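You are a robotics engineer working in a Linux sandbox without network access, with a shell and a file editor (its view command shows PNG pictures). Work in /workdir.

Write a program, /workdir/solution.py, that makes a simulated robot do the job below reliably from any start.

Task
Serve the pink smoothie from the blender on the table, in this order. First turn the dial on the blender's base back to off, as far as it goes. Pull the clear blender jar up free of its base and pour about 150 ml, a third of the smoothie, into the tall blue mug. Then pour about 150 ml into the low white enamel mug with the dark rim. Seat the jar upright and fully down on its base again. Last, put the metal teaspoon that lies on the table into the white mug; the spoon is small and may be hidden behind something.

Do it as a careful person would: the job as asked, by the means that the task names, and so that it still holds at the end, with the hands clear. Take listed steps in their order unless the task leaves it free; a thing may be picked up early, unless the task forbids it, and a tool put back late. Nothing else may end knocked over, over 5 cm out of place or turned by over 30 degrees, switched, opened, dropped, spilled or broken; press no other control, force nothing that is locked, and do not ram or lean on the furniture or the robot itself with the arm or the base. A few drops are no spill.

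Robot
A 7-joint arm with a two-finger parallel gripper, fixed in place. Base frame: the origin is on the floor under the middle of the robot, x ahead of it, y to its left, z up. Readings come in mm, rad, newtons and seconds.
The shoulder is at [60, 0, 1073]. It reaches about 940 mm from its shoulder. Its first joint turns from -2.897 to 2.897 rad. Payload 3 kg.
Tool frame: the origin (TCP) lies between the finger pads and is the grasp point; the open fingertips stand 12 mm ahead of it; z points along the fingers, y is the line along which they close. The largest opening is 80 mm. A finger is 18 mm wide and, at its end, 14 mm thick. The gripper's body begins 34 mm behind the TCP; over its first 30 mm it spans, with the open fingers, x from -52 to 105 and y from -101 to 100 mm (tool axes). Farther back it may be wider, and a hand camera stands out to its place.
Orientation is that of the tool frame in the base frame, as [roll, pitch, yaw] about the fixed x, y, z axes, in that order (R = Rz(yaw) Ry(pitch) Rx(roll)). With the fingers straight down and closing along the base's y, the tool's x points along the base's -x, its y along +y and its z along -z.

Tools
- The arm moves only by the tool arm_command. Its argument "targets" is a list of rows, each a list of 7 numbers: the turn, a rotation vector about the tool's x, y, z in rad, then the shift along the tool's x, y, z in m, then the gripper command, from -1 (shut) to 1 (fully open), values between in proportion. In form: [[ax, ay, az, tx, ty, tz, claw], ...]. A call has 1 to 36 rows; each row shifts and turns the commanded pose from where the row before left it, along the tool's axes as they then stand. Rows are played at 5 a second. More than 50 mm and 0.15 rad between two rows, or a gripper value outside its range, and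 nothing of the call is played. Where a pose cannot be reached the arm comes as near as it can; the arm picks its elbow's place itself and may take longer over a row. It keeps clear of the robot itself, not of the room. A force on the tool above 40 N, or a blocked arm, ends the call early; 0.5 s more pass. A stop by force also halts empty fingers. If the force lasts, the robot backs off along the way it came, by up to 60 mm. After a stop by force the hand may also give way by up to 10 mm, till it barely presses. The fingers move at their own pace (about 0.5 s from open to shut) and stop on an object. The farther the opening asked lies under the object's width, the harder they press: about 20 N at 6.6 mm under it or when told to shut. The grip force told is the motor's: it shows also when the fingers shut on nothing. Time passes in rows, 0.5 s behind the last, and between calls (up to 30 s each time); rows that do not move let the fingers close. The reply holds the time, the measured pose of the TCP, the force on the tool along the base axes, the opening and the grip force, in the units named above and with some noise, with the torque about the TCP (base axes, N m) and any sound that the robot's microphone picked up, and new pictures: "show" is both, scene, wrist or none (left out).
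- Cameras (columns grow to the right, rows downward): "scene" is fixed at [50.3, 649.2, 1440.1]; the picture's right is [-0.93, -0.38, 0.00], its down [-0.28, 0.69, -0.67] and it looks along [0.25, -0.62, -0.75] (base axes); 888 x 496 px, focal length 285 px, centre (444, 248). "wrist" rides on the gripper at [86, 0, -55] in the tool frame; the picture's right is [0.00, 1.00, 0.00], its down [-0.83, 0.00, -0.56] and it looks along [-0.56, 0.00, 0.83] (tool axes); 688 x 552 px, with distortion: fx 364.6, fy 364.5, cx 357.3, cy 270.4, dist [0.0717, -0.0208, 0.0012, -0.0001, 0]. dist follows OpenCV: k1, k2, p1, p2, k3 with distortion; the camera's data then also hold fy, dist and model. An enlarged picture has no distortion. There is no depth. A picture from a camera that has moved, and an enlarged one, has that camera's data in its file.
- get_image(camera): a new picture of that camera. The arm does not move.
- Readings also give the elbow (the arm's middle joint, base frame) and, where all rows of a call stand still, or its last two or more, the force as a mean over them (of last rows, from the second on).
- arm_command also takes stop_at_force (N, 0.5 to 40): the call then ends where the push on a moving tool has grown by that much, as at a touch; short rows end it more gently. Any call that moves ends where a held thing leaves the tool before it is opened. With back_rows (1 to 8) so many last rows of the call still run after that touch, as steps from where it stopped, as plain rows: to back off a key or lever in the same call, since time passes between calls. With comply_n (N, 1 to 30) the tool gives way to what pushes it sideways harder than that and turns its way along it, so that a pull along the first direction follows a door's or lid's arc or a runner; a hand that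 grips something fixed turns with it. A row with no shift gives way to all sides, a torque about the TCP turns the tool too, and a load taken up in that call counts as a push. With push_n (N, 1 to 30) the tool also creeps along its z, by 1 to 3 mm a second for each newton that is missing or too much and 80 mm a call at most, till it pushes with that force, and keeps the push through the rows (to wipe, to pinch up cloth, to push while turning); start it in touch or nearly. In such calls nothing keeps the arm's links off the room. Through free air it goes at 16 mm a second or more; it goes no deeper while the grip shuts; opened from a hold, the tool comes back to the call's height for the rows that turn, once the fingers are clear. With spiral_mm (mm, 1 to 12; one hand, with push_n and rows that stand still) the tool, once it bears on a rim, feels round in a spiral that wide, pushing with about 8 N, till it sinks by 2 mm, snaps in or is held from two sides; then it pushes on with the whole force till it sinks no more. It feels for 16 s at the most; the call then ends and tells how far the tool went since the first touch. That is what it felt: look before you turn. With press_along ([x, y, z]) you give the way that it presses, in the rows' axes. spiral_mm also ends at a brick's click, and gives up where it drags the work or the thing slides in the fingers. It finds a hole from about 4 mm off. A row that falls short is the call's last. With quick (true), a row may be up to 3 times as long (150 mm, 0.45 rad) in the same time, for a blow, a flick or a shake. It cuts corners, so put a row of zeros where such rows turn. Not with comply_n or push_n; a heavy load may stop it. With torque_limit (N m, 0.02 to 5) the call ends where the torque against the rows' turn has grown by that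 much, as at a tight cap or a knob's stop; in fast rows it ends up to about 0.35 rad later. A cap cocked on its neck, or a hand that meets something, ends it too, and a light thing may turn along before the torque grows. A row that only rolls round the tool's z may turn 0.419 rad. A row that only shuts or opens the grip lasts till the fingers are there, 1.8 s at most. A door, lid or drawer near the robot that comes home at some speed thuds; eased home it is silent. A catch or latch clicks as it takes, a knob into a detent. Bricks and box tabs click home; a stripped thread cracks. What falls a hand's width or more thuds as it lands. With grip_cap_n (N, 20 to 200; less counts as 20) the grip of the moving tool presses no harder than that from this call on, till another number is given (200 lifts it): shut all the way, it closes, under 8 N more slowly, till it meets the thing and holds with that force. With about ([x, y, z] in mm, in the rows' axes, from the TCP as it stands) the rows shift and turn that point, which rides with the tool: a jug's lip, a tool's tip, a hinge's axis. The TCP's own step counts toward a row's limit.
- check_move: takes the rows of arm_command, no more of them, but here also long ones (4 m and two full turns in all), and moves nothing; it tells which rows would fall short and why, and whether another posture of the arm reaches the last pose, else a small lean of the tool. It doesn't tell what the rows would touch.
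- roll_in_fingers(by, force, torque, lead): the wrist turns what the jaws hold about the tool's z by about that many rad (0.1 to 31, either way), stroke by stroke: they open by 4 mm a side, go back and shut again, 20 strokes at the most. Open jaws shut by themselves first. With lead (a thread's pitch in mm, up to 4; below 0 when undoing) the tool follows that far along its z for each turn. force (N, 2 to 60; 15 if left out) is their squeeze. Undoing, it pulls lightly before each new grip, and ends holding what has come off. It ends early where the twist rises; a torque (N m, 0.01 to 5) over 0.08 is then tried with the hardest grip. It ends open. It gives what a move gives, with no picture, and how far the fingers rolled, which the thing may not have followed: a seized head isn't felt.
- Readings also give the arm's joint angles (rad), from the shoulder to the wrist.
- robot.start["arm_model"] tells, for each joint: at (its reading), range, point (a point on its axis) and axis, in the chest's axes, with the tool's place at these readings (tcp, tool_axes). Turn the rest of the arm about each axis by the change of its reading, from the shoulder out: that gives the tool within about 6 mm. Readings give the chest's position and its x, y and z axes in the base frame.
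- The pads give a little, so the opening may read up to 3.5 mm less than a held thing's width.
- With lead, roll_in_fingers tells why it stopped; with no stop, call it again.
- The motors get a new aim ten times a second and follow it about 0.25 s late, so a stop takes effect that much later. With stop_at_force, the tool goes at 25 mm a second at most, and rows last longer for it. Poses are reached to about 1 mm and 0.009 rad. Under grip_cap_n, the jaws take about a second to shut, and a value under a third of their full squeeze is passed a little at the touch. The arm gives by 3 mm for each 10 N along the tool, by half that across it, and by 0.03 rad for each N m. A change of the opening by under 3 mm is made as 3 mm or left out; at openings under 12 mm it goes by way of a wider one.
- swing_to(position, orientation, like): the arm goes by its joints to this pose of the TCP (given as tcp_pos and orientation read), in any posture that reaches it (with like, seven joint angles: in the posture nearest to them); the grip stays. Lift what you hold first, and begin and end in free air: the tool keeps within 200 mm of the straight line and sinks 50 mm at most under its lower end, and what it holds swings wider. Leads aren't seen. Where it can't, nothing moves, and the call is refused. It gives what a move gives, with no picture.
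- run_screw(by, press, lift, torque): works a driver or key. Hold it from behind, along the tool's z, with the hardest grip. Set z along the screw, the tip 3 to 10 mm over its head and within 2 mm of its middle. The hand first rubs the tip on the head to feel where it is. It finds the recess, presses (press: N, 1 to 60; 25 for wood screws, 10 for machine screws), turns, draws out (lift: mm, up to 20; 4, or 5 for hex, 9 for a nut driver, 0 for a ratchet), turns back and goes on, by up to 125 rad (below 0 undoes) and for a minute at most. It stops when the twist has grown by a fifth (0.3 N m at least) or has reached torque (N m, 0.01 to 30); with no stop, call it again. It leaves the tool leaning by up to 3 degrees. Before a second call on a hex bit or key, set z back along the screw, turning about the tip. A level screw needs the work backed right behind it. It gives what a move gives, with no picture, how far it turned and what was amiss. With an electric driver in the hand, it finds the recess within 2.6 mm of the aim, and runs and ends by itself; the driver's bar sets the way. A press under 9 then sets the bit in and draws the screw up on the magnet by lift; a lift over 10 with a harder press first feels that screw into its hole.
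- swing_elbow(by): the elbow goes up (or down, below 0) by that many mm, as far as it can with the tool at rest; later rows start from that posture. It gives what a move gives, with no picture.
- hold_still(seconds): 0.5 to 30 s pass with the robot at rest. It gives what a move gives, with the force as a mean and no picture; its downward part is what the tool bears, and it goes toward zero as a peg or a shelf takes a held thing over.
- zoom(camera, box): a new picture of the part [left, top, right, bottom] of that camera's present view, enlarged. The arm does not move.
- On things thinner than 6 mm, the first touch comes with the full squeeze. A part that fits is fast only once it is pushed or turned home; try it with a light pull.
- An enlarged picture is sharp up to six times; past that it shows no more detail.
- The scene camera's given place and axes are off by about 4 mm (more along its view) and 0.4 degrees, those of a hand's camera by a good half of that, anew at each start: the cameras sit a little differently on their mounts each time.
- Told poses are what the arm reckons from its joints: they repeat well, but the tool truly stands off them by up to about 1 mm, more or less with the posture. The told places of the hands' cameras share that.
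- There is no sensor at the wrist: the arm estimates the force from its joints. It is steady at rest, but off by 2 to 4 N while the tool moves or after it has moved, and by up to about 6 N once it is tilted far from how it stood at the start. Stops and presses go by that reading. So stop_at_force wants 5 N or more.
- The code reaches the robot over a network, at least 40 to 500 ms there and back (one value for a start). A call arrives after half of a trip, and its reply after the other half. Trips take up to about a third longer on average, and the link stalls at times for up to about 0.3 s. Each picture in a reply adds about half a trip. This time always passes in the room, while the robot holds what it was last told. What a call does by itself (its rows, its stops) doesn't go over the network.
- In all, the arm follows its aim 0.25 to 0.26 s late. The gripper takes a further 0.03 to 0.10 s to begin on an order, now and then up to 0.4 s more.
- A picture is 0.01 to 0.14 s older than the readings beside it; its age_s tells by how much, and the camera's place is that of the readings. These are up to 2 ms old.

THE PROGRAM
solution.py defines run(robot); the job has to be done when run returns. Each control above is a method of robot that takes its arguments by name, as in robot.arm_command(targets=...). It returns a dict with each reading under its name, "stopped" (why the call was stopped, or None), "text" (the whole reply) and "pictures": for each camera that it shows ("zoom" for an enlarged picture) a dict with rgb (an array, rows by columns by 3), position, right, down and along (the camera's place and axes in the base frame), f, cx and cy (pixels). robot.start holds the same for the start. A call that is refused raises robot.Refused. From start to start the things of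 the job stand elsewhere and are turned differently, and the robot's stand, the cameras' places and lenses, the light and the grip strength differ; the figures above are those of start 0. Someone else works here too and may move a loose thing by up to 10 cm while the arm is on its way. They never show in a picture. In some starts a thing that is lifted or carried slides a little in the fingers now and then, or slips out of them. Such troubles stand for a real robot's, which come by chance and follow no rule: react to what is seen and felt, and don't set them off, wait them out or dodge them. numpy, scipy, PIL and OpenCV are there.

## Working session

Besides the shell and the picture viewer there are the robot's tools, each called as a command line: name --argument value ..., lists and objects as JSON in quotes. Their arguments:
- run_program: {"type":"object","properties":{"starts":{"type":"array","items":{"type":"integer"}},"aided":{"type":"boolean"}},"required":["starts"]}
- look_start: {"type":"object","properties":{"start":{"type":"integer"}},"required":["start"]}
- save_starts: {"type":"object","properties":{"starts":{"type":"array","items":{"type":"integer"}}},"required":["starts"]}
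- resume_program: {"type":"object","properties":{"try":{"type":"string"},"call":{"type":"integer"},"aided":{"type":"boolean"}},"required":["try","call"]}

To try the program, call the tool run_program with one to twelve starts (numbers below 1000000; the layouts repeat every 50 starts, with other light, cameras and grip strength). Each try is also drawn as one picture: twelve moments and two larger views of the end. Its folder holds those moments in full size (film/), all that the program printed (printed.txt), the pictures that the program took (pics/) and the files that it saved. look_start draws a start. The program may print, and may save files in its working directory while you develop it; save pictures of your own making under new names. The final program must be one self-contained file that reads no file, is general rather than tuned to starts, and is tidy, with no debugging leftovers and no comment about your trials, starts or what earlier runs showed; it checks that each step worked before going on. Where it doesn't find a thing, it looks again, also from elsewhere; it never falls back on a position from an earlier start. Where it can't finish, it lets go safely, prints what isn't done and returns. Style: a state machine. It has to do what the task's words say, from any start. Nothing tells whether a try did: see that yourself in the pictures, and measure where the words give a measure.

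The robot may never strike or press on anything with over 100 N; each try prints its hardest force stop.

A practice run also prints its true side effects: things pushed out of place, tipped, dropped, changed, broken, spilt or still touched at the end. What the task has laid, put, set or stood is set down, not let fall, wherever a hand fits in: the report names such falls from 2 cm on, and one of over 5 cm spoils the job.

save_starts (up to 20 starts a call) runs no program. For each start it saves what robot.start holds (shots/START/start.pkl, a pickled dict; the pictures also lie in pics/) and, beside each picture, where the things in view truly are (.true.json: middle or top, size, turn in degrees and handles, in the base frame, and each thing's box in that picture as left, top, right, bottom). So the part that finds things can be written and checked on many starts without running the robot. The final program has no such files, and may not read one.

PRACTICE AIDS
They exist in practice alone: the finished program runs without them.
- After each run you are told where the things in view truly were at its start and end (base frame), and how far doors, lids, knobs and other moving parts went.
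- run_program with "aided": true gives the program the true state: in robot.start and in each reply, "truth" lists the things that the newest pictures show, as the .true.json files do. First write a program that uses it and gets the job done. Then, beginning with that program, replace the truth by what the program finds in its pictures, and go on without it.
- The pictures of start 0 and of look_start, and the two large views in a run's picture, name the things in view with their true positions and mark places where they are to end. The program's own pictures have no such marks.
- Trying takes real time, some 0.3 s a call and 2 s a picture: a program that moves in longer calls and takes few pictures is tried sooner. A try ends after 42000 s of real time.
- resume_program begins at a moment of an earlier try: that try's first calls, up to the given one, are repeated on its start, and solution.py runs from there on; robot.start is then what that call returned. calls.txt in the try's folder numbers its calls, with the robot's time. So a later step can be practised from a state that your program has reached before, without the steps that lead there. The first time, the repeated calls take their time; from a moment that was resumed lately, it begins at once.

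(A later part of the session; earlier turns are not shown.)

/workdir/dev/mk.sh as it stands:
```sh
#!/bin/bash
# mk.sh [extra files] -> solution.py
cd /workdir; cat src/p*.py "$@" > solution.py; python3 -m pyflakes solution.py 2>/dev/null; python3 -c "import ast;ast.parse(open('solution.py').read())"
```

```bash
cd /workdir; cat src/p60_look.py src/p70_jar.py
```

```text
# ---------------------------------------------------------------- looking round

class Table:
    """What is known of the things on the table, and the looks that tell it."""

    def __init__(self, arm):
        self.arm, self.room = arm, arm.room
        self.blender = None  # the foot of its axis
        self.smoothie = None  # ml in the jar
        self.knobs = []  # ways that the dial may face
        self.dial, self.dial_angle = None, None
        self.jar_way, self.jar_views = None, []
        self.blue = Mug('blue', height=125, radius=39, bore=34.3, floor=5, handle_width=10)
        self.white = Mug('white', height=80, radius=43, bore=39, floor=3, handle_width=12.6)
        self.mugs = self.blue, self.white
        self.spoon = None  # its middle, and the way its bowl points
        self.views = []  # the latest overviews
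        self.wide_view, self.close_view = None, None  # of the thing that was last looked at

    @property
    def front(self):
        """The way from the blender to the robot."""
        return bearing(-self.blender)

    def note_blender(self, dial_way):
        at = self.blender
        self.room.put('blender', *[(at + heading(dial_way + k) * 50, 48, 0, 62) for k in (45, 135, 225, 315)],
                      (at, 83, 0, 85), (at, 72, 0, 108), (at, 65, 0, 156), (at + heading(dial_way) * 86, 20, 40, 82))
        self.room.clear_ground('blender', at, 95)
        self.room.clear_ground('dial', at + heading(dial_way) * 150, 110)

    def note_jar(self, way):
        at, self.jar_way = self.blender, way
        self.room.put('jar', (at, 66, SEAT, 300), (at, 75, 300, SEAT + JAR_HEIGHT), (at - heading(way) * 90, 25, 180, 340))
        self.room.clear_ground('jar', at - heading(way) * 400, 300)

    def note_mug(self, mug):
        handle = (mug.at, 78) if mug.handle is None else (mug.at + heading(mug.handle) * 58, 20)
        self.room.put(mug.name, (mug.at, mug.radius + 1, 0, mug.height), (*handle, 0, mug.height - 10))
        self.room.clear_ground(mug.name, mug.at, 90)

    def blender_guesses(self):
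        """Rough places of the blender: first from where the arm stands, then from a sweep round the robot."""
        def spotted(pictures):
            found = sorted((f for p in pictures for f in spot_smoothie(p)), key=lambda f: -f[1])
            return [at for at, quality in found if quality > 0.6 and apart(at, UP) < 950][:2]

        yield from spotted([self.arm.picture('scene'), self.arm.picture()])
        for way in (45, -10, 100, -65, 150, -120):
            eyes = [heading(way) * out + UP * (TABLE + 620) for out in (400, 480)]
            if self.arm.aim(heading(way) * 650 + UP * (TABLE + 185), eyes):
                yield from spotted([self.arm.picture()])

    def side_view(self, near, side):
        """A close view of the blender from one side; None if there is no room for it."""
        eyes = [near + heading(bearing(-near) + side + d) * 300 + UP * 520 for d in (0, -15, 15)]
        return self.arm.close_up(near + UP * 190, 210) if self.arm.aim(near + UP * 190, eyes, (0, 1, 1)) else None

    def look_at_blender(self, near, sides):
        """Takes the measure of the blender and its jar from some sides; tells whether it is there."""
        views = []
        for side in sides:
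            view = self.side_view(near, side)
            if view:
                found = [at for at, _ in spot_smoothie(view) if apart(at, near) < 130]
                if not found:
                    return False
                near, views = found[0], views + [view]
        if len(views) < 2:
            return False
        at, level, quality = fit_smoothie(views, near, 45)
        knobs = spot_knob(views, at)
        if quality < 0.25 or not knobs:
            return False
        self.blender, self.smoothie, self.knobs, self.jar_views = at, smoothie_volume(0, level), knobs, views
        self.note_blender(knobs[0])
        self.note_jar(spot_jar_handle(views, at))
        return True

    def find_jar_handle(self, sides):
        self.jar_views += filter(None, (self.side_view(self.blender, side) for side in sides))
        if not self.jar_views:
            raise Trouble('the jar is not in sight')
        self.note_jar(spot_jar_handle(self.jar_views, self.blender))

    def overviews(self, sides, out):
        views = []
        for side in sides:
            spot = self.blender + heading(self.front + side) * out
            if self.arm.aim(spot, [spot + UP * 570 + heading(self.front) * s for s in (1, 60, 120)], (0, 0.5, 1)):
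                views.append(self.arm.picture())
        return views

    def search(self, spot, examine):
        """Looks closely at the likeliest places in the last overviews, then in new ones, then in wider ones."""
        for sides, out in ((None, 0), ((0, -65, 65), 220), ((0, -45, 45, -95, 95, -140, 140), 320)):
            if sides:
                self.views = self.overviews(sides, out)
            found = [(f[0], f[-1]) for view in self.views for f in spot(view)]
            likely = peaks(np.array([at for at, _ in found]), np.array([q for _, q in found]), 0.0, 60)
            if any(examine(at) for at, _ in likely):
                return True
        return False

    def look_down(self, target, height):
        """Sets the camera over a target, or as nearly over it as there is room."""
        eyes = np.vstack([heading(self.front), circle(6) * 70, circle(6) * 130]) + target + UP * height
        return self.arm.aim(target, list(eyes), np.repeat((0, 2, 4), (1, 6, 6)))

    def spot_mug(self, picture, mug, near, reach, least, tinted=False):
        """Sightings of a mug that leave room for the blender and the other mug."""
        others = [other.at for other in self.mugs if other is not mug and other.at is not None]
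        return [(at, quality) for at, quality in spot_mug(picture, mug, near, reach, least, tinted)
                if apart(at, self.blender) > 110 and all(apart(at, other) > 60 for other in others)]

    def look_at_mug(self, mug, near):
        """Takes the measure of a mug from above; tells whether it stands near a place."""
        for _ in range(3):
            if not self.look_down(near + UP * mug.height, 280):
                return False
            wide = self.arm.picture()
            found = self.spot_mug(wide, mug, near, 130, 0.4)
            if not found:
                return False
            near, aimed = found[0][0], near
            if apart(near, aimed) < 30:
                close = self.arm.close_up(near + UP * mug.height, 95)
                found = self.spot_mug(close, mug, near, 12, 0.45)
                if not found:
                    return False
                same = mug.at is not None and apart(mug.at, found[0][0]) < 8
                mug.at = found[0][0]
                handle = find_handle(close, mug)
                mug.handle = mug.handle if handle is None and same else handle
                self.note_mug(mug)
                self.wide_view, self.close_view = wide, close
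                return True
        return False

    def confirm_mug(self, mug):
        """Makes sure, from where the hand is, that a mug still stands where it was seen; gives its place."""
        found = self.spot_mug(self.arm.close_up(mug.top, 70), mug, mug.at, 10, 0.45)
        if not found or apart(found[0][0], mug.at) > 8:
            raise Trouble(f'the {mug.name} mug is no longer there')
        return found[0][0]

    def find_mug(self, mug):
        if mug.at is not None and self.look_at_mug(mug, mug.at):
            return
        if not self.search(lambda view: self.spot_mug(view, mug, self.blender, 520, 0.25),
                           lambda at: self.look_at_mug(mug, at)):
            raise Trouble(f'the {mug.name} mug is not in sight')

    def measure_serving(self, mug):
        """The ml in a mug, from a slanted view; None if that is unclear."""
        slant = 0.55 * 2 * mug.bore / (mug.height - 40)
        eyes = [mug.top + unit(UP + way * min(slant, 0.7)) * 270 for way in circle(12)]
        eyes = [eye for eye in eyes if self.room.in_sight(eye, mug.top, (mug.name,), 40)]
        if not self.arm.aim(mug.top, eyes):
            return None
        picture = self.arm.close_up(mug.top, 70)
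        found = self.spot_mug(picture, mug, mug.at, 12, 0.4)
        return fit_serving(picture, replace(mug, at=found[0][0])) if found else None

    def read_dial(self):
        """Finds the dial's pose and how far it stands from off."""
        for way in self.knobs:
            at = dial_pose(self.blender, way)[0]
            eyes = [(at + turn(heading(way + side - 90), rise) @ heading(way + side) * 340,
                     abs(side) / 20 + abs(rise - 45) / 15) for side in range(-70, 71, 10) for rise in (40, 50, 60, 70)]
            eyes = [eye for eye in eyes if self.room.in_sight(eye[0], at + heading(way) * 6, margin=1)]
            eyes = sorted(eyes, key=lambda eye: eye[1])[:10]
            if eyes and self.arm.aim(at, *zip(*eyes)):
                way, out, angle, quality = fit_dial(self.arm.close_up(at, 60), self.blender, way)
                if quality > 0.5:
                    self.knobs, self.dial, self.dial_angle = [way], dial_pose(self.blender, way, out), angle
                    self.note_blender(way)
                    return
        raise Trouble('the dial is not in sight')

    def clutter_map(self, centre, radius, own_parts):
        """A function that tells how much clutter lies within a radius of places; a thing's own parts do not count."""
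        places = grid(centre, 280, 4)
        odd = clutter(self.views + [self.wide_view], self.room, places, centre).astype(np.float32)
        odd[to_cylinders(places + UP, own_parts) < 8] = 0
        disc = cv2.getStructuringElement(cv2.MORPH_ELLIPSE, (radius // 4 * 2 + 1,) * 2).astype(np.float32)
        odd = cv2.filter2D(odd, -1, disc / disc.sum())
        return lambda at: read(odd, (at - places[0, 0])[..., :2] / 4 + 0.5)

    def parking_places(self, mug, arm_spheres):
        """Bare places for a mug that are clear of the arm at work, the best first, each with the lift it takes."""
        self.find_mug(mug)
        goals = grid(mug.at, 220, 8).reshape(-1, 3)
        ways = mug.at + np.linspace(0.2, 1, 9)[:, None, None] * (goals - mug.at)
        on_way = self.clutter_map(mug.at, 48, self.room.things[mug.name][:1])(ways)
        parts = np.array(self.room.things[mug.name])
        shifted = (goals - mug.at) * [1, 1, 0]
        clear = (to_cylinders(arm_spheres[:, :3] - shifted[:, None], parts) - arm_spheres[:, 3]).min(1)
        with self.room.without(mug.name):
            free = np.min([self.room.to_things(ways - mug.at + [x, y, TABLE + 50]) - r for x, y, r, *_ in parts], (0, 1))
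        cost = apart(goals, mug.at) + 2000 * on_way[-1] + 300 * on_way.max(0) + 600 / np.clip(free, 1, 30)
        fit = (clear > 24) & (free > 2) & (on_way[-1] < 0.1)
        return [(goal, 12 if on_way[:, apart(goals, goal).argmin()].max() < 0.08 else 19)
                for goal, _ in peaks(goals[fit], -cost[fit], -np.inf, 40, 14)]

    def look_at_spoon(self, near):
        """Takes the measure of the spoon from above; tells whether it lies near a place."""
        if not self.look_down(near, 330):
            return False
        self.wide_view = self.arm.picture()
        found = spot_spoon(self.arm.close_up(near, 170), near, 170, 0.35)
        for at, way, _ in found[:2]:
            at, way, quality = fit_spoon(self.arm.close_up(at, 95), at, way)
            if quality > 0.68:
                self.spoon = at, way
                self.room.clear_ground('spoon', at, 200)
                return True
        return False

    def find_spoon(self):
        if self.spoon and self.look_at_spoon(self.spoon[0]):
            return
        middle = self.blender + heading(self.front) * 100
        if not self.search(lambda view: spot_spoon(view, middle, 420), self.look_at_spoon):
            raise Trouble('the spoon is not in sight')


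# ---------------------------------------------------------------- handling the jar

SERVING = 150.0  # ml
FIRM_HOLD = np.array([PINCH[2] + 0.3, DEPTH + 0.5, 0, 0, 0, 0])


class Jar:
    """Grips, lifts, pours and seats the jar.

    The pinch alone cannot bear the jar's weight on the long lever of its handle. So the jar is first tipped on its
    seat till the handle's lower corner rests on the hand's body, and it stays propped so while it is carried.
    """

    def __init__(self, table):
        self.table, self.arm, self.room = table, table.arm, table.room
        self.seat = None  # the place of its foot when it is fully down
        self.nudge = 0.0  # how far past its seat it is aimed, after its foot has caught on the collar
        self.stands = None  # how it stands on the base, as for jar_on_base
        self.hold = FIRM_HOLD  # how it hangs in the hand, as for jar_in_hand
        self.lean = None  # of the tool, at the grip
        self.trail = []  # the stances by which it came from over its seat
        self.gripped = False
        self.seated = True

    @property
    def held(self):
        return self.gripped and self.arm.width > 9

    @property
    def nearly_lost(self):
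        return self.hold[1] > 7

    @property
    def in_hand(self):
        return squared(jar_in_hand(self.hold))

    @property
    def stance(self):
        (at, facing), (foot, axes) = self.arm.pose, self.in_hand
        return stance_of((at + facing @ foot, facing @ axes))

    @property
    def base(self):
        return self.table.blender + UP * SEAT

    def pour_room(self, mug, start, postures, ways):
        """The room left when pouring into a mug from a stance, for each posture and each way."""
        onset, last = (tilt_that_keeps(self.table.smoothie - poured) for poured in (0, 2 * SERVING))
        paths = []
        for way in ways:
            stances = [start] + pour_stances(mug, way, onset, last)
            paths.append([holding(carried(stance), self.in_hand)
                          for stance in stances_through(stances[:2], 5) + stances_through(stances[1:], 2)])
        with self.room.without('jar'), self.arm.loaded(in_tool(JAR_SKIN, self.in_hand)):
            which = np.tile(np.arange(len(ways)), len(postures))
            margin, _ = self.arm.rehearse(np.repeat(postures, len(ways), 0), paths, which, (mug.name,))
        return margin.reshape(len(postures), -1)

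    def go_beside(self, mugs):
        """Goes to the handle's side, in a posture that leaves room to lift the jar and to serve these mugs."""
        way, leans, self.hold = self.table.jar_way, (16, 24), FIRM_HOLD
        paths = [lift_path(self.base, way, lean) for lean in leans]
        options = self.arm.options(paths, ('jar',), 60)
        which, margin, traces = (part[np.argsort(-options[1])[:20]] for part in options)
        (at, facing), (foot, axes) = paths[0][-1], self.in_hand
        start = stance_of((at + facing @ foot, facing @ axes))
        for mug in mugs:
            margin = np.minimum(margin, self.pour_room(mug, start, traces[:, -1], way + np.arange(-70, 101, 10)).max(1))
        choice = self.arm.take(which, margin, traces, 100 / np.clip(margin, 1, 30))
        if choice is None:
            raise Trouble('there is no room to take the jar')
        self.lean = leans[choice]

    def look(self, earlier=()):
        """Finds how the jar stands on its base, from one more picture; gives the pictures."""
        pictures, way = [*earlier, self.arm.close_up(self.base + UP * 150, 130)], self.table.jar_way
        guesses = [((way, 0, 0, 0, 0), (6, 0.3, 0.3, 3, 3))]
        if not self.seated:
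            guesses.append(((way, 5, 0, 0, 0), (6, 7, 4, 7, 7)))
        stands, quality = max((sight_on_base(pictures, self.base, *guess, self.arm.rng) for guess in guesses),
                              key=lambda fit: fit[1])
        if quality < 0.35:
            raise Trouble('the jar does not stand as expected')
        self.stands = stands
        self.table.note_jar(stands[0])
        return pictures

    def pinch_pose(self):
        way, tilt = self.stands[:2]
        return pinching(jar_on_base(self.base, self.stands), PINCH, way, min(self.lean, 46 - tilt))

    def grip(self, mugs):
        arm, table = self.arm, self.table
        self.go_beside(mugs)
        if table.jar_views:
            table.jar_views.append(arm.close_up(self.base + UP * 150, 160))
            way = spot_jar_handle(table.jar_views, table.blender)
            if abs(wrap(way - table.jar_way)) > 10:
                raise Trouble('the handle points another way')
        beside, pictures = arm.pose, self.look()
        table.jar_views = []
        before = moved(self.pinch_pose(), heading(table.jar_way) * -45)
        arm.opening = 44
        with arm.way_back(before, beside):
            arm.move([before], speed=100, spin=25)
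            arm.move([self.pinch_pose()], stop_at_force=10)
            self.look(pictures)
            arm.move([self.pinch_pose()], stop_at_force=10)
            if not 12 < arm.grip(0) < 19:
                arm.grip(44)
                raise Trouble('the fingers missed the handle')
        if self.seat is None:
            self.seat = jar_on_base(self.base, self.stands)[0]
        self.gripped = True

    def raise_up(self):
        way, tilt = self.stands[:2]
        at, facing = self.arm.pose
        first, *path = lift_path(self.seat, way, np.degrees(np.arcsin(facing[2, 2])), max(tilt, 0))[2:]
        *tipping, lifted = (moved(pose, at - first[0]) for pose in path)
        self.seated, self.trail = False, []
        self.arm.move(tipping, speed=25, spin=12)
        self.arm.move([lifted], speed=30)
        self.trail = [self.stance]
        self.room.put('jar')

    def check_hold(self):
        """Looks how the jar hangs in the hand; tells whether it still hangs as it was gripped."""
        (at, facing), (foot, axes) = self.arm.pose, self.in_hand
        picture = self.arm.close_up(at + facing @ (foot + axes[:, 2] * 185), 105)
        hold, quality = sight_in_hand(picture, self.hold, (6, 5, 2, 8, 1.2, 0.5), self.arm.rng)
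        if quality < 0.25 or not self.held:
            raise Trouble('the jar is not in the hand as expected')
        firm = np.abs(hold - FIRM_HOLD)[:2].max() < 5
        if firm:
            hold, _ = sight_in_hand(picture, np.r_[FIRM_HOLD[:2], hold[2:]], (0.7, 2, 2, 3, 1, 0.5), self.arm.rng)
        self.hold = hold
        return firm

    def carry(self, stances, parts=4, **pace):
        legs = stances_through([self.stance, *stances], parts)
        self.arm.move([holding(carried(stance), self.in_hand) for stance in legs], **pace)
        if not self.held:
            raise Trouble('the jar left the hand')

    def carry_back(self):
        """Stops any flow, and takes the jar back over its seat."""
        stance, safe_tilt = self.stance, tilt_that_keeps(self.table.smoothie) - 8
        if stance[4] > safe_tilt:
            rise = 15 + lip_rise(stance[4]) - lip_rise(safe_tilt)
            self.carry([np.r_[stance[:2], stance[2] + max(rise, 0), stance[3], safe_tilt]], 1, speed=60, spin=12)
        self.carry(self.trail[::-1])
        del self.trail[1:]

    def sight_mug(self, mug):
        """Makes sure through the jar that the mug still stands where it was seen."""
        found = self.table.spot_mug(self.arm.close_up(mug.top, 170), mug, mug.at, 115, 0.15, tinted=True)
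        if not any(apart(at, mug.at) < 10 and quality > 0.9 * found[0][1] for at, quality in found):
            raise Trouble(f'the {mug.name} mug is no longer there')

    def pour(self, mug):
        table = self.table
        onset, last = (tilt_that_keeps(table.smoothie - poured) for poured in (0, SERVING - mug.served))
        start = self.stance
        ways = start[3] + np.arange(-70, 101, 5)
        margin = self.pour_room(mug, start, self.arm.joints[None], ways)[0]
        if margin.max() < 5:
            raise Trouble(f'there is no room to pour into the {mug.name} mug')
        margin = np.minimum(margin, np.convolve(np.clip(margin, -20, 35), np.ones(3) / 3, 'same'))
        way = ways[np.argmax(margin - 0.05 * np.abs(ways - start[3]))]
        high, look, ready, *_ = pour_stances(mug, way, onset, last)
        self.trail.append(high)
        self.carry([high, look])
        self.sight_mug(mug)
        if not self.check_hold():
            raise Trouble('the jar slid in the fingers')
        self.carry([ready], 1, speed=100, spin=15)
        self.tip(mug, way, onset, last)
        self.carry_back()

    def tip(self, mug, way, onset, last):
        """Tips the jar over the mug in ever smaller steps, since what has run out cannot be taken back."""
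        mug.stained = True
        for short in (1.5, 0, 0, 0):
            if not self.check_hold():
                raise Trouble('the jar slid in the fingers')
            if self.stance[4] > last - 0.3:
                break
            self.carry([over_mug(mug, way, last - short, onset)], 1, speed=30, spin=4, rest=0 if short else 4)
        self.arm.call('hold_still', seconds=2.5)
        poured = self.table.smoothie - kept_at(self.stance[4])
        mug.served, self.table.smoothie = mug.served + poured, self.table.smoothie - poured

    def set_down(self):
        """Lowers the jar's far edge into the collar and lets the jar tip back till it stands."""
        arm, way = self.arm, self.table.jar_way
        if self.trail:
            self.carry_back()
        with suppress(Trouble):
            self.check_hold()
        foot, axes = hold = self.in_hand
        propped = propped_lean(*self.hold[:2]) + self.hold[2]
        tilt = np.clip(propped - 34.5, 18, LIFT_TILT)
        seat = self.seat + heading(way) * self.nudge
        path = rocking_path(seat, way, (UP * 3 - foot) @ axes, (tilt, 0), (propped - tilt, self.lean + 4))
        tipped = holding(rocked(seat, way, tilt), hold)
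        if self.trail:
            arm.move([moved(tipped, heading(way) * -3 + UP * 25)], speed=60, spin=15)
        self.trail = []
        arm.follow([moved(tipped, UP * 4)], stop_at_force=15)
        arm.follow(path[1:], spin=12, stop_at_force=20)
        self.look()
        if not self.upright:
            self.nudge += 2.5 if self.stands[1] > 0 else -2.5

    def let_sink(self):
        """Lets the jar that has slipped, and leans on the hand, sink back onto its seat."""
        self.arm.grip(44)
        path = lift_path(self.seat, self.table.jar_way, self.lean)[:1:-1]
        self.arm.follow([pose for pose in path if pose[0][2] < self.arm.pose[0][2] + 2], spin=12, stop_at_force=25)

    @property
    def upright(self):
        return np.hypot(*self.stands[1:3]) < 3.2

    def release(self):
        way = self.table.jar_way
        self.arm.grip(44)
        self.gripped = False
        self.table.note_jar(way)
        before, beside = moved(self.arm.pose, heading(way) * -50), lift_path(self.base, way, 0)[0]
        self.arm.move([before, beside], speed=60, spin=25)
        self.look()
        self.seated = self.upright
```

```bash
cd /workdir; cat src/p75_spoon.py src/p80_job.py; cat dev/spy.py dev/slip.py dev/nopour.py
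```

```text
# ---------------------------------------------------------------- handling the spoon

SPOON_GRIPS = list(product((-50, -35, -20), (0, 8, 16, 30, 42), (1, -1)))  # as for spoon_pinch
FLAT = 'flat things',


class Spoon:
    """Takes the spoon from the table and stands it in the white mug."""

    def __init__(self, table):
        self.table, self.arm, self.room = table, table.arm, table.room
        self.grips = []  # those with which there is room to put it into the mug
        self.grip, self.path = None, None  # by which it was taken

    @property
    def held(self):
        return self.grip is not None and self.arm.width > 1

    def drop_options(self, grip, tries):
        """Paths that stand the spoon in the mug with the fingertips over the rim, and the ways to follow them."""
        slopes = [slope for slope in (54, 62, 70, 78) if (70 - grip[0]) * np.sin(np.radians(slope)) > 87]
        paths = [spoon_drop_path(self.table.white, way, slope, grip) for way in range(0, 360, 30) for slope in slopes]
        with self.arm.loaded(NO_LOAD):
            return paths, self.arm.options(paths, tries=tries)

    def pick(self):
        """Pinches the handle squarely and lifts the spoon; tells whether there was room to do so."""
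        arm, (at, way) = self.arm, self.table.spoon
        self.grips = [grip for grip in SPOON_GRIPS if self.drop_options(grip, 4)[1][1].max() > 10]
        if not self.grips:
            raise Trouble('the white mug is out of reach')
        paths = [spoon_pick_path(at, way, grip) for grip in self.grips]
        costs = [abs(place + 38) / 12 + abs(lean - 15) / 15 for place, lean, _ in self.grips]
        choice = arm.go_to_start(paths, costs, FLAT, need=5, tries=24)
        if choice is None:
            return False
        high, near, pinch = self.path = paths[choice]
        arm.opening = 30
        with arm.way_back(high):
            arm.move([near], speed=100)
            arm.move([moved(pinch, UP * 5)], stop_at_force=10)
            if arm.touch(pinch) > 4:
                raise Trouble('the fingers met something over the table')
            arm.follow([moved(arm.pose, UP * 0.7)])
            if not 1 < arm.grip(0) < 12:
                arm.grip(30)
                raise Trouble('the fingers missed the spoon')
            arm.move([near], speed=40)
            arm.move([high], speed=100)
        self.grip = self.grips[choice]
        tcp, facing = spoon_pinch(*self.grip)
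        arm.load = in_tool(SPOON_SKIN, (-tcp @ facing, facing.T))
        return True

    def drags(self, place):
        """Shifts and spins about a place on the spoon that take it over bare table to more room, each with a cost."""
        at, way = self.table.spoon
        spot, spins = at + heading(way) * place, range(-70, 71, 35) if place == SPOON_BOWL else [0]
        moves = np.array([[x, y, spin] for x, y, _ in grid(0 * UP, 160, 10).reshape(-1, 3) for spin in spins])
        shifts, spins = moves * [1, 1, 0], moves[:, 2]

        def placed(spheres, share):
            return spot + shifts[:, None] * share + (spheres[:, :3] - X * place) @ turn(UP, -(way + spins * share))

        swath = np.stack([placed(SPOON_SKIN, share) for share in np.linspace(0, 1, 7)], 1)
        gaps = self.room.to_things(swath) - SPOON_SKIN[:, 3]
        free = gaps.min((1, 2)) > min(gaps[0, 0].min() - 2, 3)
        odd = self.table.clutter_map(spot, 20, [(*at[:2], 17, TABLE, TABLE + 20) for at in swath[0, 0]])(swath)
        hands = [in_tool(np.vstack([HAND_SKIN, WRIST_SKIN]), spoon_pinch(*grip)) for grip in self.grips]
        room = np.max([(self.room.to_things(placed(hand, 1)) - hand[:, 3]).min(1) for hand in hands], 0)
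        size = apart(shifts, 0 * UP) + np.abs(spins) / 2
        cost = size + 1500 * odd[:, -1].max(1) + 200 * odd.max((1, 2)) + np.interp(room, (-40, 5, 15, 30), (500, 300, 60, 0))
        fit = free & (room > room[size.argmin()] + 5) & (size > 15) & (odd[:, -1].max(1) < 0.2)
        return [(move * [1, 1, 0], move[2], -score) for move, score in peaks(moves[fit], -cost[fit], -np.inf, 25, 20)]

    def go_over(self, place):
        """Goes to the start of a drag by a place on the spoon; gives its path, or None if there is no room."""
        arm, (at, way) = self.arm, self.table.spoon
        spot = at + heading(way) * place
        hands = [(way + skew, lean, side) for skew, lean, side in product(range(0, 360, 15), (0, 12, 25, 35, 45), (1, -1))
                 if place == SPOON_BOWL or lean == 0 or abs(skew % 180 - 90) > 20]
        margin = arm.options([spoon_drag_path(spot, 0 * UP, 0, *hand)[:3] for hand in hands], FLAT, 6)[1]
        margin = margin.reshape(len(hands), -1).max(1)
        plans = list(product(self.drags(place), [hands[k] for k in np.argsort(-margin)[:24] if margin[k] > 5]))
        paths = [spoon_drag_path(spot, shift, spin, *hand) for (shift, spin, _), hand in plans]
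        choice = arm.go_to_start(paths, [drag[2] / 20 for drag, _ in plans], FLAT, need=5) if plans else None
        if choice is None:
            return None
        shift, spin, _ = plans[choice][0]
        self.table.spoon = spot + shift - heading(way + spin) * place, way + spin
        return paths[choice]

    def drag(self):
        """Draws the spoon out of a tight spot, with the shut fingertips pressed on its bowl or else on its handle."""
        arm = self.arm
        path = next(filter(None, map(self.go_over, (SPOON_BOWL, 0, -25, -50))), None)
        if path is None:
            raise Trouble('there is no room to take the spoon')
        high, near, press, there, clear = path
        arm.grip(0)
        with arm.way_back(high):
            arm.move([near], speed=80)
            if not 1 < arm.touch(press, 6) < 14:
                raise Trouble('the fingers missed the spoon')
        lift = UP * (arm.pose[0][2] - press[0][2] - 1.5)
        arm.follow([moved(press, lift)])
        arm.follow([moved(there, lift)], spin=20, stop_at_force=18)
        arm.move([moved(arm.pose, clear[0] - there[0])], speed=100)

    def put_in(self):
        arm = self.arm
        paths, options = self.drop_options(self.grip, 24)
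        choice = arm.take(*options, need=5)
        if choice is None:
            raise Trouble('there is no room to put the spoon in')
        high, near, down, clear = paths[choice]
        with arm.way_back(high):
            arm.move([near], stop_at_force=12)
        arm.follow([down], speed=15, stop_at_force=7)
        self.let_go()
        arm.follow([backed(arm.pose, 30), clear], speed=80)

    def let_go(self):
        self.arm.grip(28)
        self.grip, self.arm.load = None, NO_LOAD

    def lay_back(self):
        """Lays a spoon that is still in the hand back where it lay."""
        if self.held and self.arm.go_to_start([self.path], ignore=FLAT, need=-20, tries=40) is not None:
            high, near, pinch = self.path
            self.arm.follow([near], speed=80)
            self.arm.touch(moved(pinch, UP))
            self.let_go()
            self.arm.follow([high], speed=100)

# ---------------------------------------------------------------- the job

class State(Enum):
    FIND_BLENDER = auto()
    FIND_MUGS = auto()
    READ_DIAL = auto()
    MAKE_ROOM = auto()
    TURN_DIAL = auto()
    RETURN_MUGS = auto()
    FIND_HANDLE = auto()
    GRIP_JAR = auto()
    LIFT_JAR = auto()
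    POUR = auto()
    SEAT_JAR = auto()
    RELEASE_JAR = auto()
    CHECK_SERVINGS = auto()
    PICK_SPOON = auto()
    DRAG_SPOON = auto()
    PLACE_SPOON = auto()
    CHECK_SPOON = auto()
    GIVE_UP = auto()
    END = auto()


# Where the job goes on after trouble in a state; other states are simply tried again.
AFTER_TROUBLE = {
    State.READ_DIAL: State.FIND_BLENDER,
    State.MAKE_ROOM: State.FIND_MUGS,
    State.TURN_DIAL: State.FIND_MUGS,
    State.GRIP_JAR: State.FIND_HANDLE,
    State.LIFT_JAR: State.SEAT_JAR,
    State.POUR: State.SEAT_JAR,
    State.RELEASE_JAR: State.FIND_HANDLE,
    State.DRAG_SPOON: State.PICK_SPOON,
    State.GIVE_UP: State.END,
}
MOST_VISITS = 12
SIDES = (-45, 45), (-80, 5, 80), (-110, -25, 60)  # from which the blender is viewed, in turn
NEAR_DIAL = 'blender', 'flat things'  # what the hand comes close to while it turns the dial
HAND_ROOM = 12  # left between the hand and a mug while the dial is turned


class Job:
    """One method for each state; each gives the next state."""

    def __init__(self, robot):
        self.room = Room()
        self.arm = Arm(robot, self.room)
        self.table = Table(self.arm)
        self.jar = Jar(self.table)
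        self.spoon = Spoon(self.table)
        self.visits = Counter()
        self.dial_off = False
        self.spoon_in_mug = False

    @property
    def thirsty(self):
        return [mug for mug in self.table.mugs if mug.served < 0.75 * SERVING]

    def find_blender(self):
        sides = SIDES[(self.visits[State.FIND_BLENDER] - 1) % 3]
        known = [] if self.table.blender is None else [self.table.blender]
        for guess in chain(known, self.table.blender_guesses()):
            if self.table.look_at_blender(guess, sides):
                return State.FIND_MUGS
        raise Trouble('the blender is not in sight')

    def find_mugs(self):
        for mug in self.table.mugs[::-1]:
            self.table.find_mug(mug)
        return State.READ_DIAL

    def read_dial(self):
        self.table.read_dial()
        self.dial_off = self.visits[State.TURN_DIAL] > 0 and self.table.dial_angle < 4
        return State.RETURN_MUGS if self.dial_off else State.MAKE_ROOM

    def dial_paths(self):
        return [dial_path(self.table.dial, self.table.dial_angle, slope) for slope in (48, 55)]

    def make_room(self):
        """Sets aside a mug that stands where the hand has to go to turn the dial."""
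        arm, room = self.arm, self.room
        if arm.options(self.dial_paths(), NEAR_DIAL, 30)[1].max() > HAND_ROOM + 2:
            return State.TURN_DIAL
        with room.without('blue'), room.without('white'):
            _, margin, traces = arm.options(self.dial_paths(), NEAR_DIAL, 30)
        if margin.max() < HAND_ROOM + 2:
            raise Trouble('the dial is out of reach')
        hand = arm.kin.spheres(traces[margin.argmax()])[:, arm.kin.hand]
        hand = np.column_stack([hand.reshape(-1, 3), np.tile(arm.kin.radii[arm.kin.hand], len(hand))])
        mug = min(self.table.mugs, key=lambda m: (to_cylinders(hand[:, :3], room.things[m.name]) - hand[:, 3]).min())
        for goal, lift in self.table.parking_places(mug, hand):
            if self.shift_mug(mug, goal, lift):
                return State.MAKE_ROOM
        raise Trouble(f'there is no place for the {mug.name} mug')

    def shift_mug(self, mug, goal, lift):
        """Takes a mug by its rim to a goal, just over the table; tells whether there was room to do so."""
        arm = self.arm
        grips = [(way, side) for way, side in product(arm.rng.uniform(0, 20) + np.arange(0, 360, 20), (1, -1))
                 if mug.handle is None or abs(wrap(way - mug.handle)) > 55]
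        choice = arm.go_to_start([mug_path(mug, goal, *grip, lift) for grip in grips], ignore=(mug.name,), need=10)
        if choice is None:
            return False
        mug.at = self.table.confirm_mug(mug)
        _, pinch, lifted, over_goal, there, clear = mug_path(mug, goal, *grips[choice], lift)
        arm.opening = 30
        try:
            arm.move([moved(pinch, UP * 24)], speed=80)
            self.table.confirm_mug(mug)
            arm.move([pinch], stop_at_force=10)
            if not 2.5 < arm.grip(0) < 10:
                raise Trouble('the fingers missed the rim')
            if mug.home is None:
                mug.home, mug.lift = mug.at, lift
            arm.move([lifted], speed=40)
            arm.move([over_goal], speed=80)
            arm.touch(moved(there, -UP), 20)
        finally:
            arm.grip(30)
            arm.follow([moved(arm.pose, UP * 70)], speed=100)
        mug.at = goal
        self.table.note_mug(mug)
        self.table.find_mug(mug)
        return True

    def turn_dial(self):
        """Pushes the tail of the dial's ridge round with the shut fingers, till the dial meets its stop."""
        arm, paths = self.arm, self.dial_paths()
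        choice = arm.go_to_start(paths, ignore=NEAR_DIAL, need=HAND_ROOM, tries=30)
        if choice is None:
            raise Trouble('there is no room to turn the dial')
        far, near, start, *arc = paths[choice]
        _, up, out = self.table.dial[1].T
        arm.grip(0)
        try:
            arm.move([near], speed=70)
            arm.move([start], stop_at_force=10)
            arm.follow(arc, speed=6, rest=2, stop_at_force=5 + 5 * self.visits[State.TURN_DIAL])
        finally:
            loose = moved(arm.pose, turn(out, 90) @ up * 4)
            arm.follow([loose, moved(loose, out * 25 + UP * 20), far], speed=50)
        return State.READ_DIAL

    def return_mugs(self):
        for mug in self.table.mugs:
            if mug.home is not None:
                self.table.find_mug(mug)
                if apart(mug.at, mug.home) > 12 and not self.shift_mug(mug, mug.home, mug.lift):
                    raise Trouble(f'there is no room to put the {mug.name} mug back')
                if apart(mug.at, mug.home) > 12:
                    raise Trouble(f'the {mug.name} mug is not back in its place')
                mug.home = None
        return State.GRIP_JAR

    def find_handle(self):
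        self.table.find_jar_handle(SIDES[self.visits[State.FIND_HANDLE] % 3])
        return State.GRIP_JAR

    def grip_jar(self):
        for mug in self.thirsty:
            self.table.find_mug(mug)
        self.jar.grip(self.thirsty)
        return State.LIFT_JAR

    def lift_jar(self):
        self.jar.raise_up()
        if not self.jar.check_hold():
            raise Trouble('the jar slid in the fingers')
        return State.POUR if self.thirsty else State.SEAT_JAR

    def pour(self):
        self.jar.pour(self.thirsty[0])
        return State.POUR if self.thirsty else State.SEAT_JAR

    def seat_jar(self):
        jar = self.jar
        if jar.held:
            jar.set_down()
            if jar.upright:
                return State.RELEASE_JAR
            if not jar.nearly_lost:
                return State.LIFT_JAR
        jar.let_sink()
        return State.RELEASE_JAR

    def release_jar(self):
        self.jar.release()
        return State.CHECK_SERVINGS if self.jar.seated and not self.thirsty else State.GRIP_JAR

    def check_servings(self):
        for mug in self.table.mugs:
            self.table.find_mug(mug)
            measured = self.table.measure_serving(mug)
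            if measured is not None:
                self.table.smoothie += (mug.served - measured) / 2  # the error may lie in either reckoning
                mug.served = measured
        return State.GRIP_JAR if self.thirsty else State.PICK_SPOON

    def pick_spoon(self):
        self.table.find_spoon()
        return State.PLACE_SPOON if self.spoon.pick() else State.DRAG_SPOON

    def drag_spoon(self):
        self.spoon.drag()
        return State.PICK_SPOON

    def place_spoon(self):
        if not self.spoon.held:
            self.spoon.let_go()
            return State.PICK_SPOON
        self.table.find_mug(self.table.white)
        self.spoon.put_in()
        return State.CHECK_SPOON

    def check_spoon(self):
        self.table.find_mug(self.table.white)
        self.spoon_in_mug = metal_in_smoothie(self.table.close_view, self.table.white) > 25
        return State.END if self.spoon_in_mug else State.PICK_SPOON

    def give_up(self):
        """Puts down what the hand holds, and puts back a mug that was set aside."""
        self.spoon.lay_back()
        if self.jar.gripped:
            self.seat_jar()
            self.jar.release()
        self.return_mugs()
        return State.END

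    def undone(self):
        steps = [('turn the dial off', self.dial_off)]
        steps += [(f'fill the {mug.name} mug', mug not in self.thirsty) for mug in self.table.mugs]
        steps += [(f'put the {mug.name} mug back', mug.home is None) for mug in self.table.mugs]
        steps += [('seat the jar', self.jar.seated), ('put the spoon into the white mug', self.spoon_in_mug)]
        return [step for step, done in steps if not done]


def run(robot):
    job, state = Job(robot), State.FIND_BLENDER
    while state is not State.END:
        job.visits[state] += 1
        if job.visits[state] > MOST_VISITS:
            state = State.GIVE_UP
        try:
            state = getattr(job, state.name.lower())()
        except (Trouble, robot.Refused) as trouble:
            print(f'{state.name}: {trouble}')
            state = AFTER_TROUBLE.get(state, state)
    undone = job.undone()
    print('Not done: ' + ', '.join(undone) if undone else 'The smoothie is served.')


# ===== development only =====
import os, sys, time, pickle, traceback
np.set_printoptions(suppress=True, precision=1, linewidth=200)
TRUTH = {}; NOW = {'state': '', 'n': 0, 'job': None}; REC = []
def start_no(): return int(os.getcwd().split('start')[-1])
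def true_at(name):
    t = TRUTH.get({'blue': 'tall mug', 'white': 'enamel mug', 'spoon': 'coffee spoon'}[name])
    if t is None: return np.full(3, np.nan)
    c = np.r_[t['centre'][:2], 760.]
    return c if name == 'spoon' else c - heading(t['yaw']) * (t['size'][0] / 2 - (39 if name == 'blue' else 43))
class Spy:
    def __init__(s, robot):
        s._r = robot; s.start = robot.start; s.Refused = robot.Refused; s._t0 = time.time(); s._p = time.process_time()
        for x in robot.start.get('truth') or []: TRUTH[x['name']] = x
    def __getattr__(s, name):
        def call(**k):
            t = time.time(); cpu = time.process_time() - s._p
            if t - s._t0 > LIMIT: raise TimeoutError('real time guard')
            NOW['n'] += 1
            try: r = getattr(s._r, name)(**k)
            except s.Refused as e:
                print('  #%d REFUSED' % NOW['n'], name, str(e)[:160]); s._p = time.process_time(); raise
            for x in r.get('truth') or []: TRUTH[x['name']] = x
            o = '  #%d %s t%.1f real%.0f cpu%.1f' % (NOW['n'], name, r.get('clock', -1), time.time() - s._t0, cpu)
            if name == 'swing_to': o += ' qerr %.2f' % np.abs(np.array(r['joint angles']) - k['like']).max()
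            if name in ('arm_command', 'hold_still'):
                o += ' rows%d p%s F%s w%.1f' % (len(k.get('targets', [])), np.array(r['tcp_pos']), np.array(r['wrist_force']), r['grip_width'])
                o += ''.join(' | ' + l[:110] for l in r['text'].split('\n') if any(w in l for w in ('sound', 'heard', 'short', 'click')))
            if r.get('stopped'): o += ' STOP ' + r['stopped'][:90]
            for cam, p in (r.get('pictures') or {}).items():
                q = dict(p); q['rgb'] = cv2.imencode('.jpg', np.asarray(p['rgb'])[..., ::-1], [1, 96, cv2.IMWRITE_JPEG_SAMPLING_FACTOR, cv2.IMWRITE_JPEG_SAMPLING_FACTOR_444])[1]
                f = sys._getframe(); who = []
                while f and len(who) < 6: who.append(f.f_code.co_name); f = f.f_back
                job = NOW['job']
                with open('rec.pkl', 'ab') as fh:
                    pickle.dump(dict(n=NOW['n'], state=NOW['state'], who=who[2:], pic=q, truth={t['name']: t for t in r.get('truth') or []},
                                     mount=np.median(job.arm.mount_errors, 0), pose=job.arm.pose, blender=job.table.blender,
                                     mugs={m.name: (m.at, m.handle, m.served) for m in job.table.mugs}, hold=job.jar.hold), fh)
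                o += ' ' + '<'.join(who[3:6])
            print(o); s._p = time.process_time()
            return r
        return call
def trace(cls, name, after):
    f = getattr(cls, name)
    def g(self, *a, **k):
        r = f(self, *a, **k)
        try:
            o = after(self, r, *a)
            if not isinstance(o, str): print('   >', name, o)
        except Exception as e: print('   > trace error', name, repr(e))
        return r
    setattr(cls, name, g)
def true_B():
    j = TRUTH['blender jar']; return np.r_[j['centre'][:2], 760] + heading(j['yaw']) * 14.2
def jar_truth():
    j = TRUTH.get('blender jar', {}); return {k: j.get(k) for k in ('centre', 'yaw', 'tilt', 'handles')}
trace(Table, 'look_at_blender', lambda t, r, *a: (r, a[0], t.blender, t.smoothie, t.knobs, t.jar_way, TRUTH and t.blender is not None and t.blender - true_B()))
trace(Table, 'look_at_mug', lambda t, r, m, near: (r, m.name, near, m.at, m.handle, m.at is not None and m.at - true_at(m.name)))
trace(Table, 'read_dial', lambda t, r: (t.dial_angle, t.dial[0], TRUTH.get('blender dial', {}).get('now')))
trace(Table, 'parking_places', lambda t, r, m, *a: [(g - m.at, l) for g, l in r])
trace(Table, 'look_at_spoon', lambda t, r, near: (r, near, t.spoon, t.spoon and t.spoon[0] - true_at('spoon')))
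trace(Jar, 'look', lambda j, r, *a: (j.stands, jar_truth()))
trace(Jar, 'check_hold', lambda j, r: (r, j.hold, j.stance, jar_truth()))
trace(Jar, 'pour_room', lambda j, r, m, *a: (m.name, r.max(), r[0].round() if len(r) == 1 else ''))
def _state(name):
    f = getattr(Job, name)
    def g(self):
        NOW['state'] = name; NOW['job'] = self; print('==', name.upper(), self.arm.state['clock'])
        return f(self)
    setattr(Job, name, g)
LIMIT = 9000
_run = run
def run(robot):
    sys.stdout = open('log.txt', 'w', buffering=1)
    for st in State:
        if st is not State.END: _state(st.name.lower())
    try: _run(Spy(robot))
    except Exception: traceback.print_exc(file=sys.stdout)
trace(Table, 'spot_mug', lambda t, r, p, m, near, reach, *a: [(round(apart(at, near)), round(q, 2)) for at, q in r] if reach < 20 else '')
trace(Table, 'measure_serving', lambda t, r, m: (m.name, 'reckoned %.0f' % m.served, 'measured', r and round(r), 'left %.0f' % t.smoothie))
trace(Spoon, 'go_over', lambda s, r, place: (place, r and r[3][0] - r[2][0], s.table.spoon, r and np.degrees(np.arccos(-r[2][1][2, 2]))))
trace(Spoon, 'pick', lambda s, r: (r, s.grip, s.arm.width))
trace(Arm, 'touch', lambda a, r, *x: round(r, 1))
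trace(Jar, 'tip', lambda j, r, m, *a: (m.name, a, j.stance, m.served))
Job.find_mugs = (lambda f: lambda self: (f(self), State.GRIP_JAR)[1])(Job.find_mugs)
Job.pick_spoon = lambda self: State.END
_raise_up = Jar.raise_up
def _slip(self):
    k = start_no() // 50 - 10
    if getattr(self, 'slipped', False) or k >= 10: return _raise_up(self)
    self.slipped = True
    way, tilt = self.stands[:2]; at, facing = self.arm.pose
    path = lift_path(self.seat, way, np.degrees(np.arcsin(facing[2, 2])), max(tilt, 0))[2:]
    self.lift = [moved(pose, at - path[0][0]) for pose in path]
    self.seated, self.trail = False, []
    n, up = [(2, 0), (3, 0), (4, 0), (4, 5), (4, 10), (4, 15), (4, 22), (4, 30), (4, 45), (4, 65)][k]
    self.arm.move(self.lift[1:n + 1], speed=25, spin=12)
    if up: self.arm.move([moved(self.lift[-2], UP * up)], speed=30)
    self.arm.grip(21, rows=3); k % 2 or self.arm.grip(0); self.gripped = k % 2 == 0; self.arm.picture('scene'); self.arm.picture()
    print('   > SLIP', n, up, self.arm.width, jar_truth())
    raise Trouble('the held thing left the tool')
Jar.raise_up = _slip
LIMIT = 1800
def _pour(self, mug):
    start = self.stance; ways = start[3] + np.arange(-70, 101, 5)
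    margin = self.pour_room(mug, start, self.arm.joints[None], ways)[0]
    if margin.max() < 5: raise Trouble(f'there is no room to pour into the {mug.name} mug')
    margin = np.minimum(margin, np.convolve(np.clip(margin, -20, 35), np.ones(3) / 3, 'same'))
    way = ways[np.argmax(margin - 0.05 * np.abs(ways - start[3]))]
    high = np.r_[mug.at[:2], CARRY_HEIGHT, way, 35]
    self.trail.append(high); self.carry([high]); self.check_hold(); mug.served = 150; self.carry_back()
Jar.pour = _pour
Job.check_servings = lambda self: State.GRIP_JAR if self.thirsty else State.PICK_SPOON
metal_in_smoothie = lambda *a: 100 * (TRUTH['coffee spoon']['centre'][2] > 800)
LIMIT = 3600
```

```bash
cd /workdir; dev/mk.sh dev/spy.py dev/slip.py; ls runs | tail -3; cat dev/jl.sh dev/lg.sh
```

```text
024_start756
024_start807
024_start858
#!/bin/bash
# jl.sh run start : jar log
grep -E "^[A-Z_]+:|^== |SLIP|> look |> check_hold|STOP|Not done|REFUSED|Error" /workdir/runs/$(printf %03d $1)_start$2/log.txt | sed -n '/GRIP_JAR/,$p' | sed -e 's/array(\(\[[^]]*\]\))/\1/g' -e 's/,  */, /g' -e 's/\[  */[/g' -e "s/, 'handles.*//" -e "s/'centre': //" -e "s/'//g" -e 's/np\.\(True\|False\)_/\1/' | tr '\n' '~' | sed -e 's/\(== [A-Z_]* [0-9.]*\)~/\1 /g' | tr '~' '\n' | cut -c1-${3:-210}
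#!/bin/bash
# lg.sh run start [width] : log without the plain calls
grep -v -E '^  #[0-9]+ (swing_to|get_image|zoom|arm_command|hold_still)[^|]*$' /workdir/runs/$(printf %03d $1)_start$2/log.txt | sed -e 's/np.float64(\([-0-9]*\.[0-9]\)[0-9]*)/\1/g' -e 's/array(\(\[[^]]*\]\))/\1/g' -e 's/,  */, /g' -e 's/\[  */[/g' -e 's/, 760\. *\]/]/g' | cut -c1-${3:-170}
```

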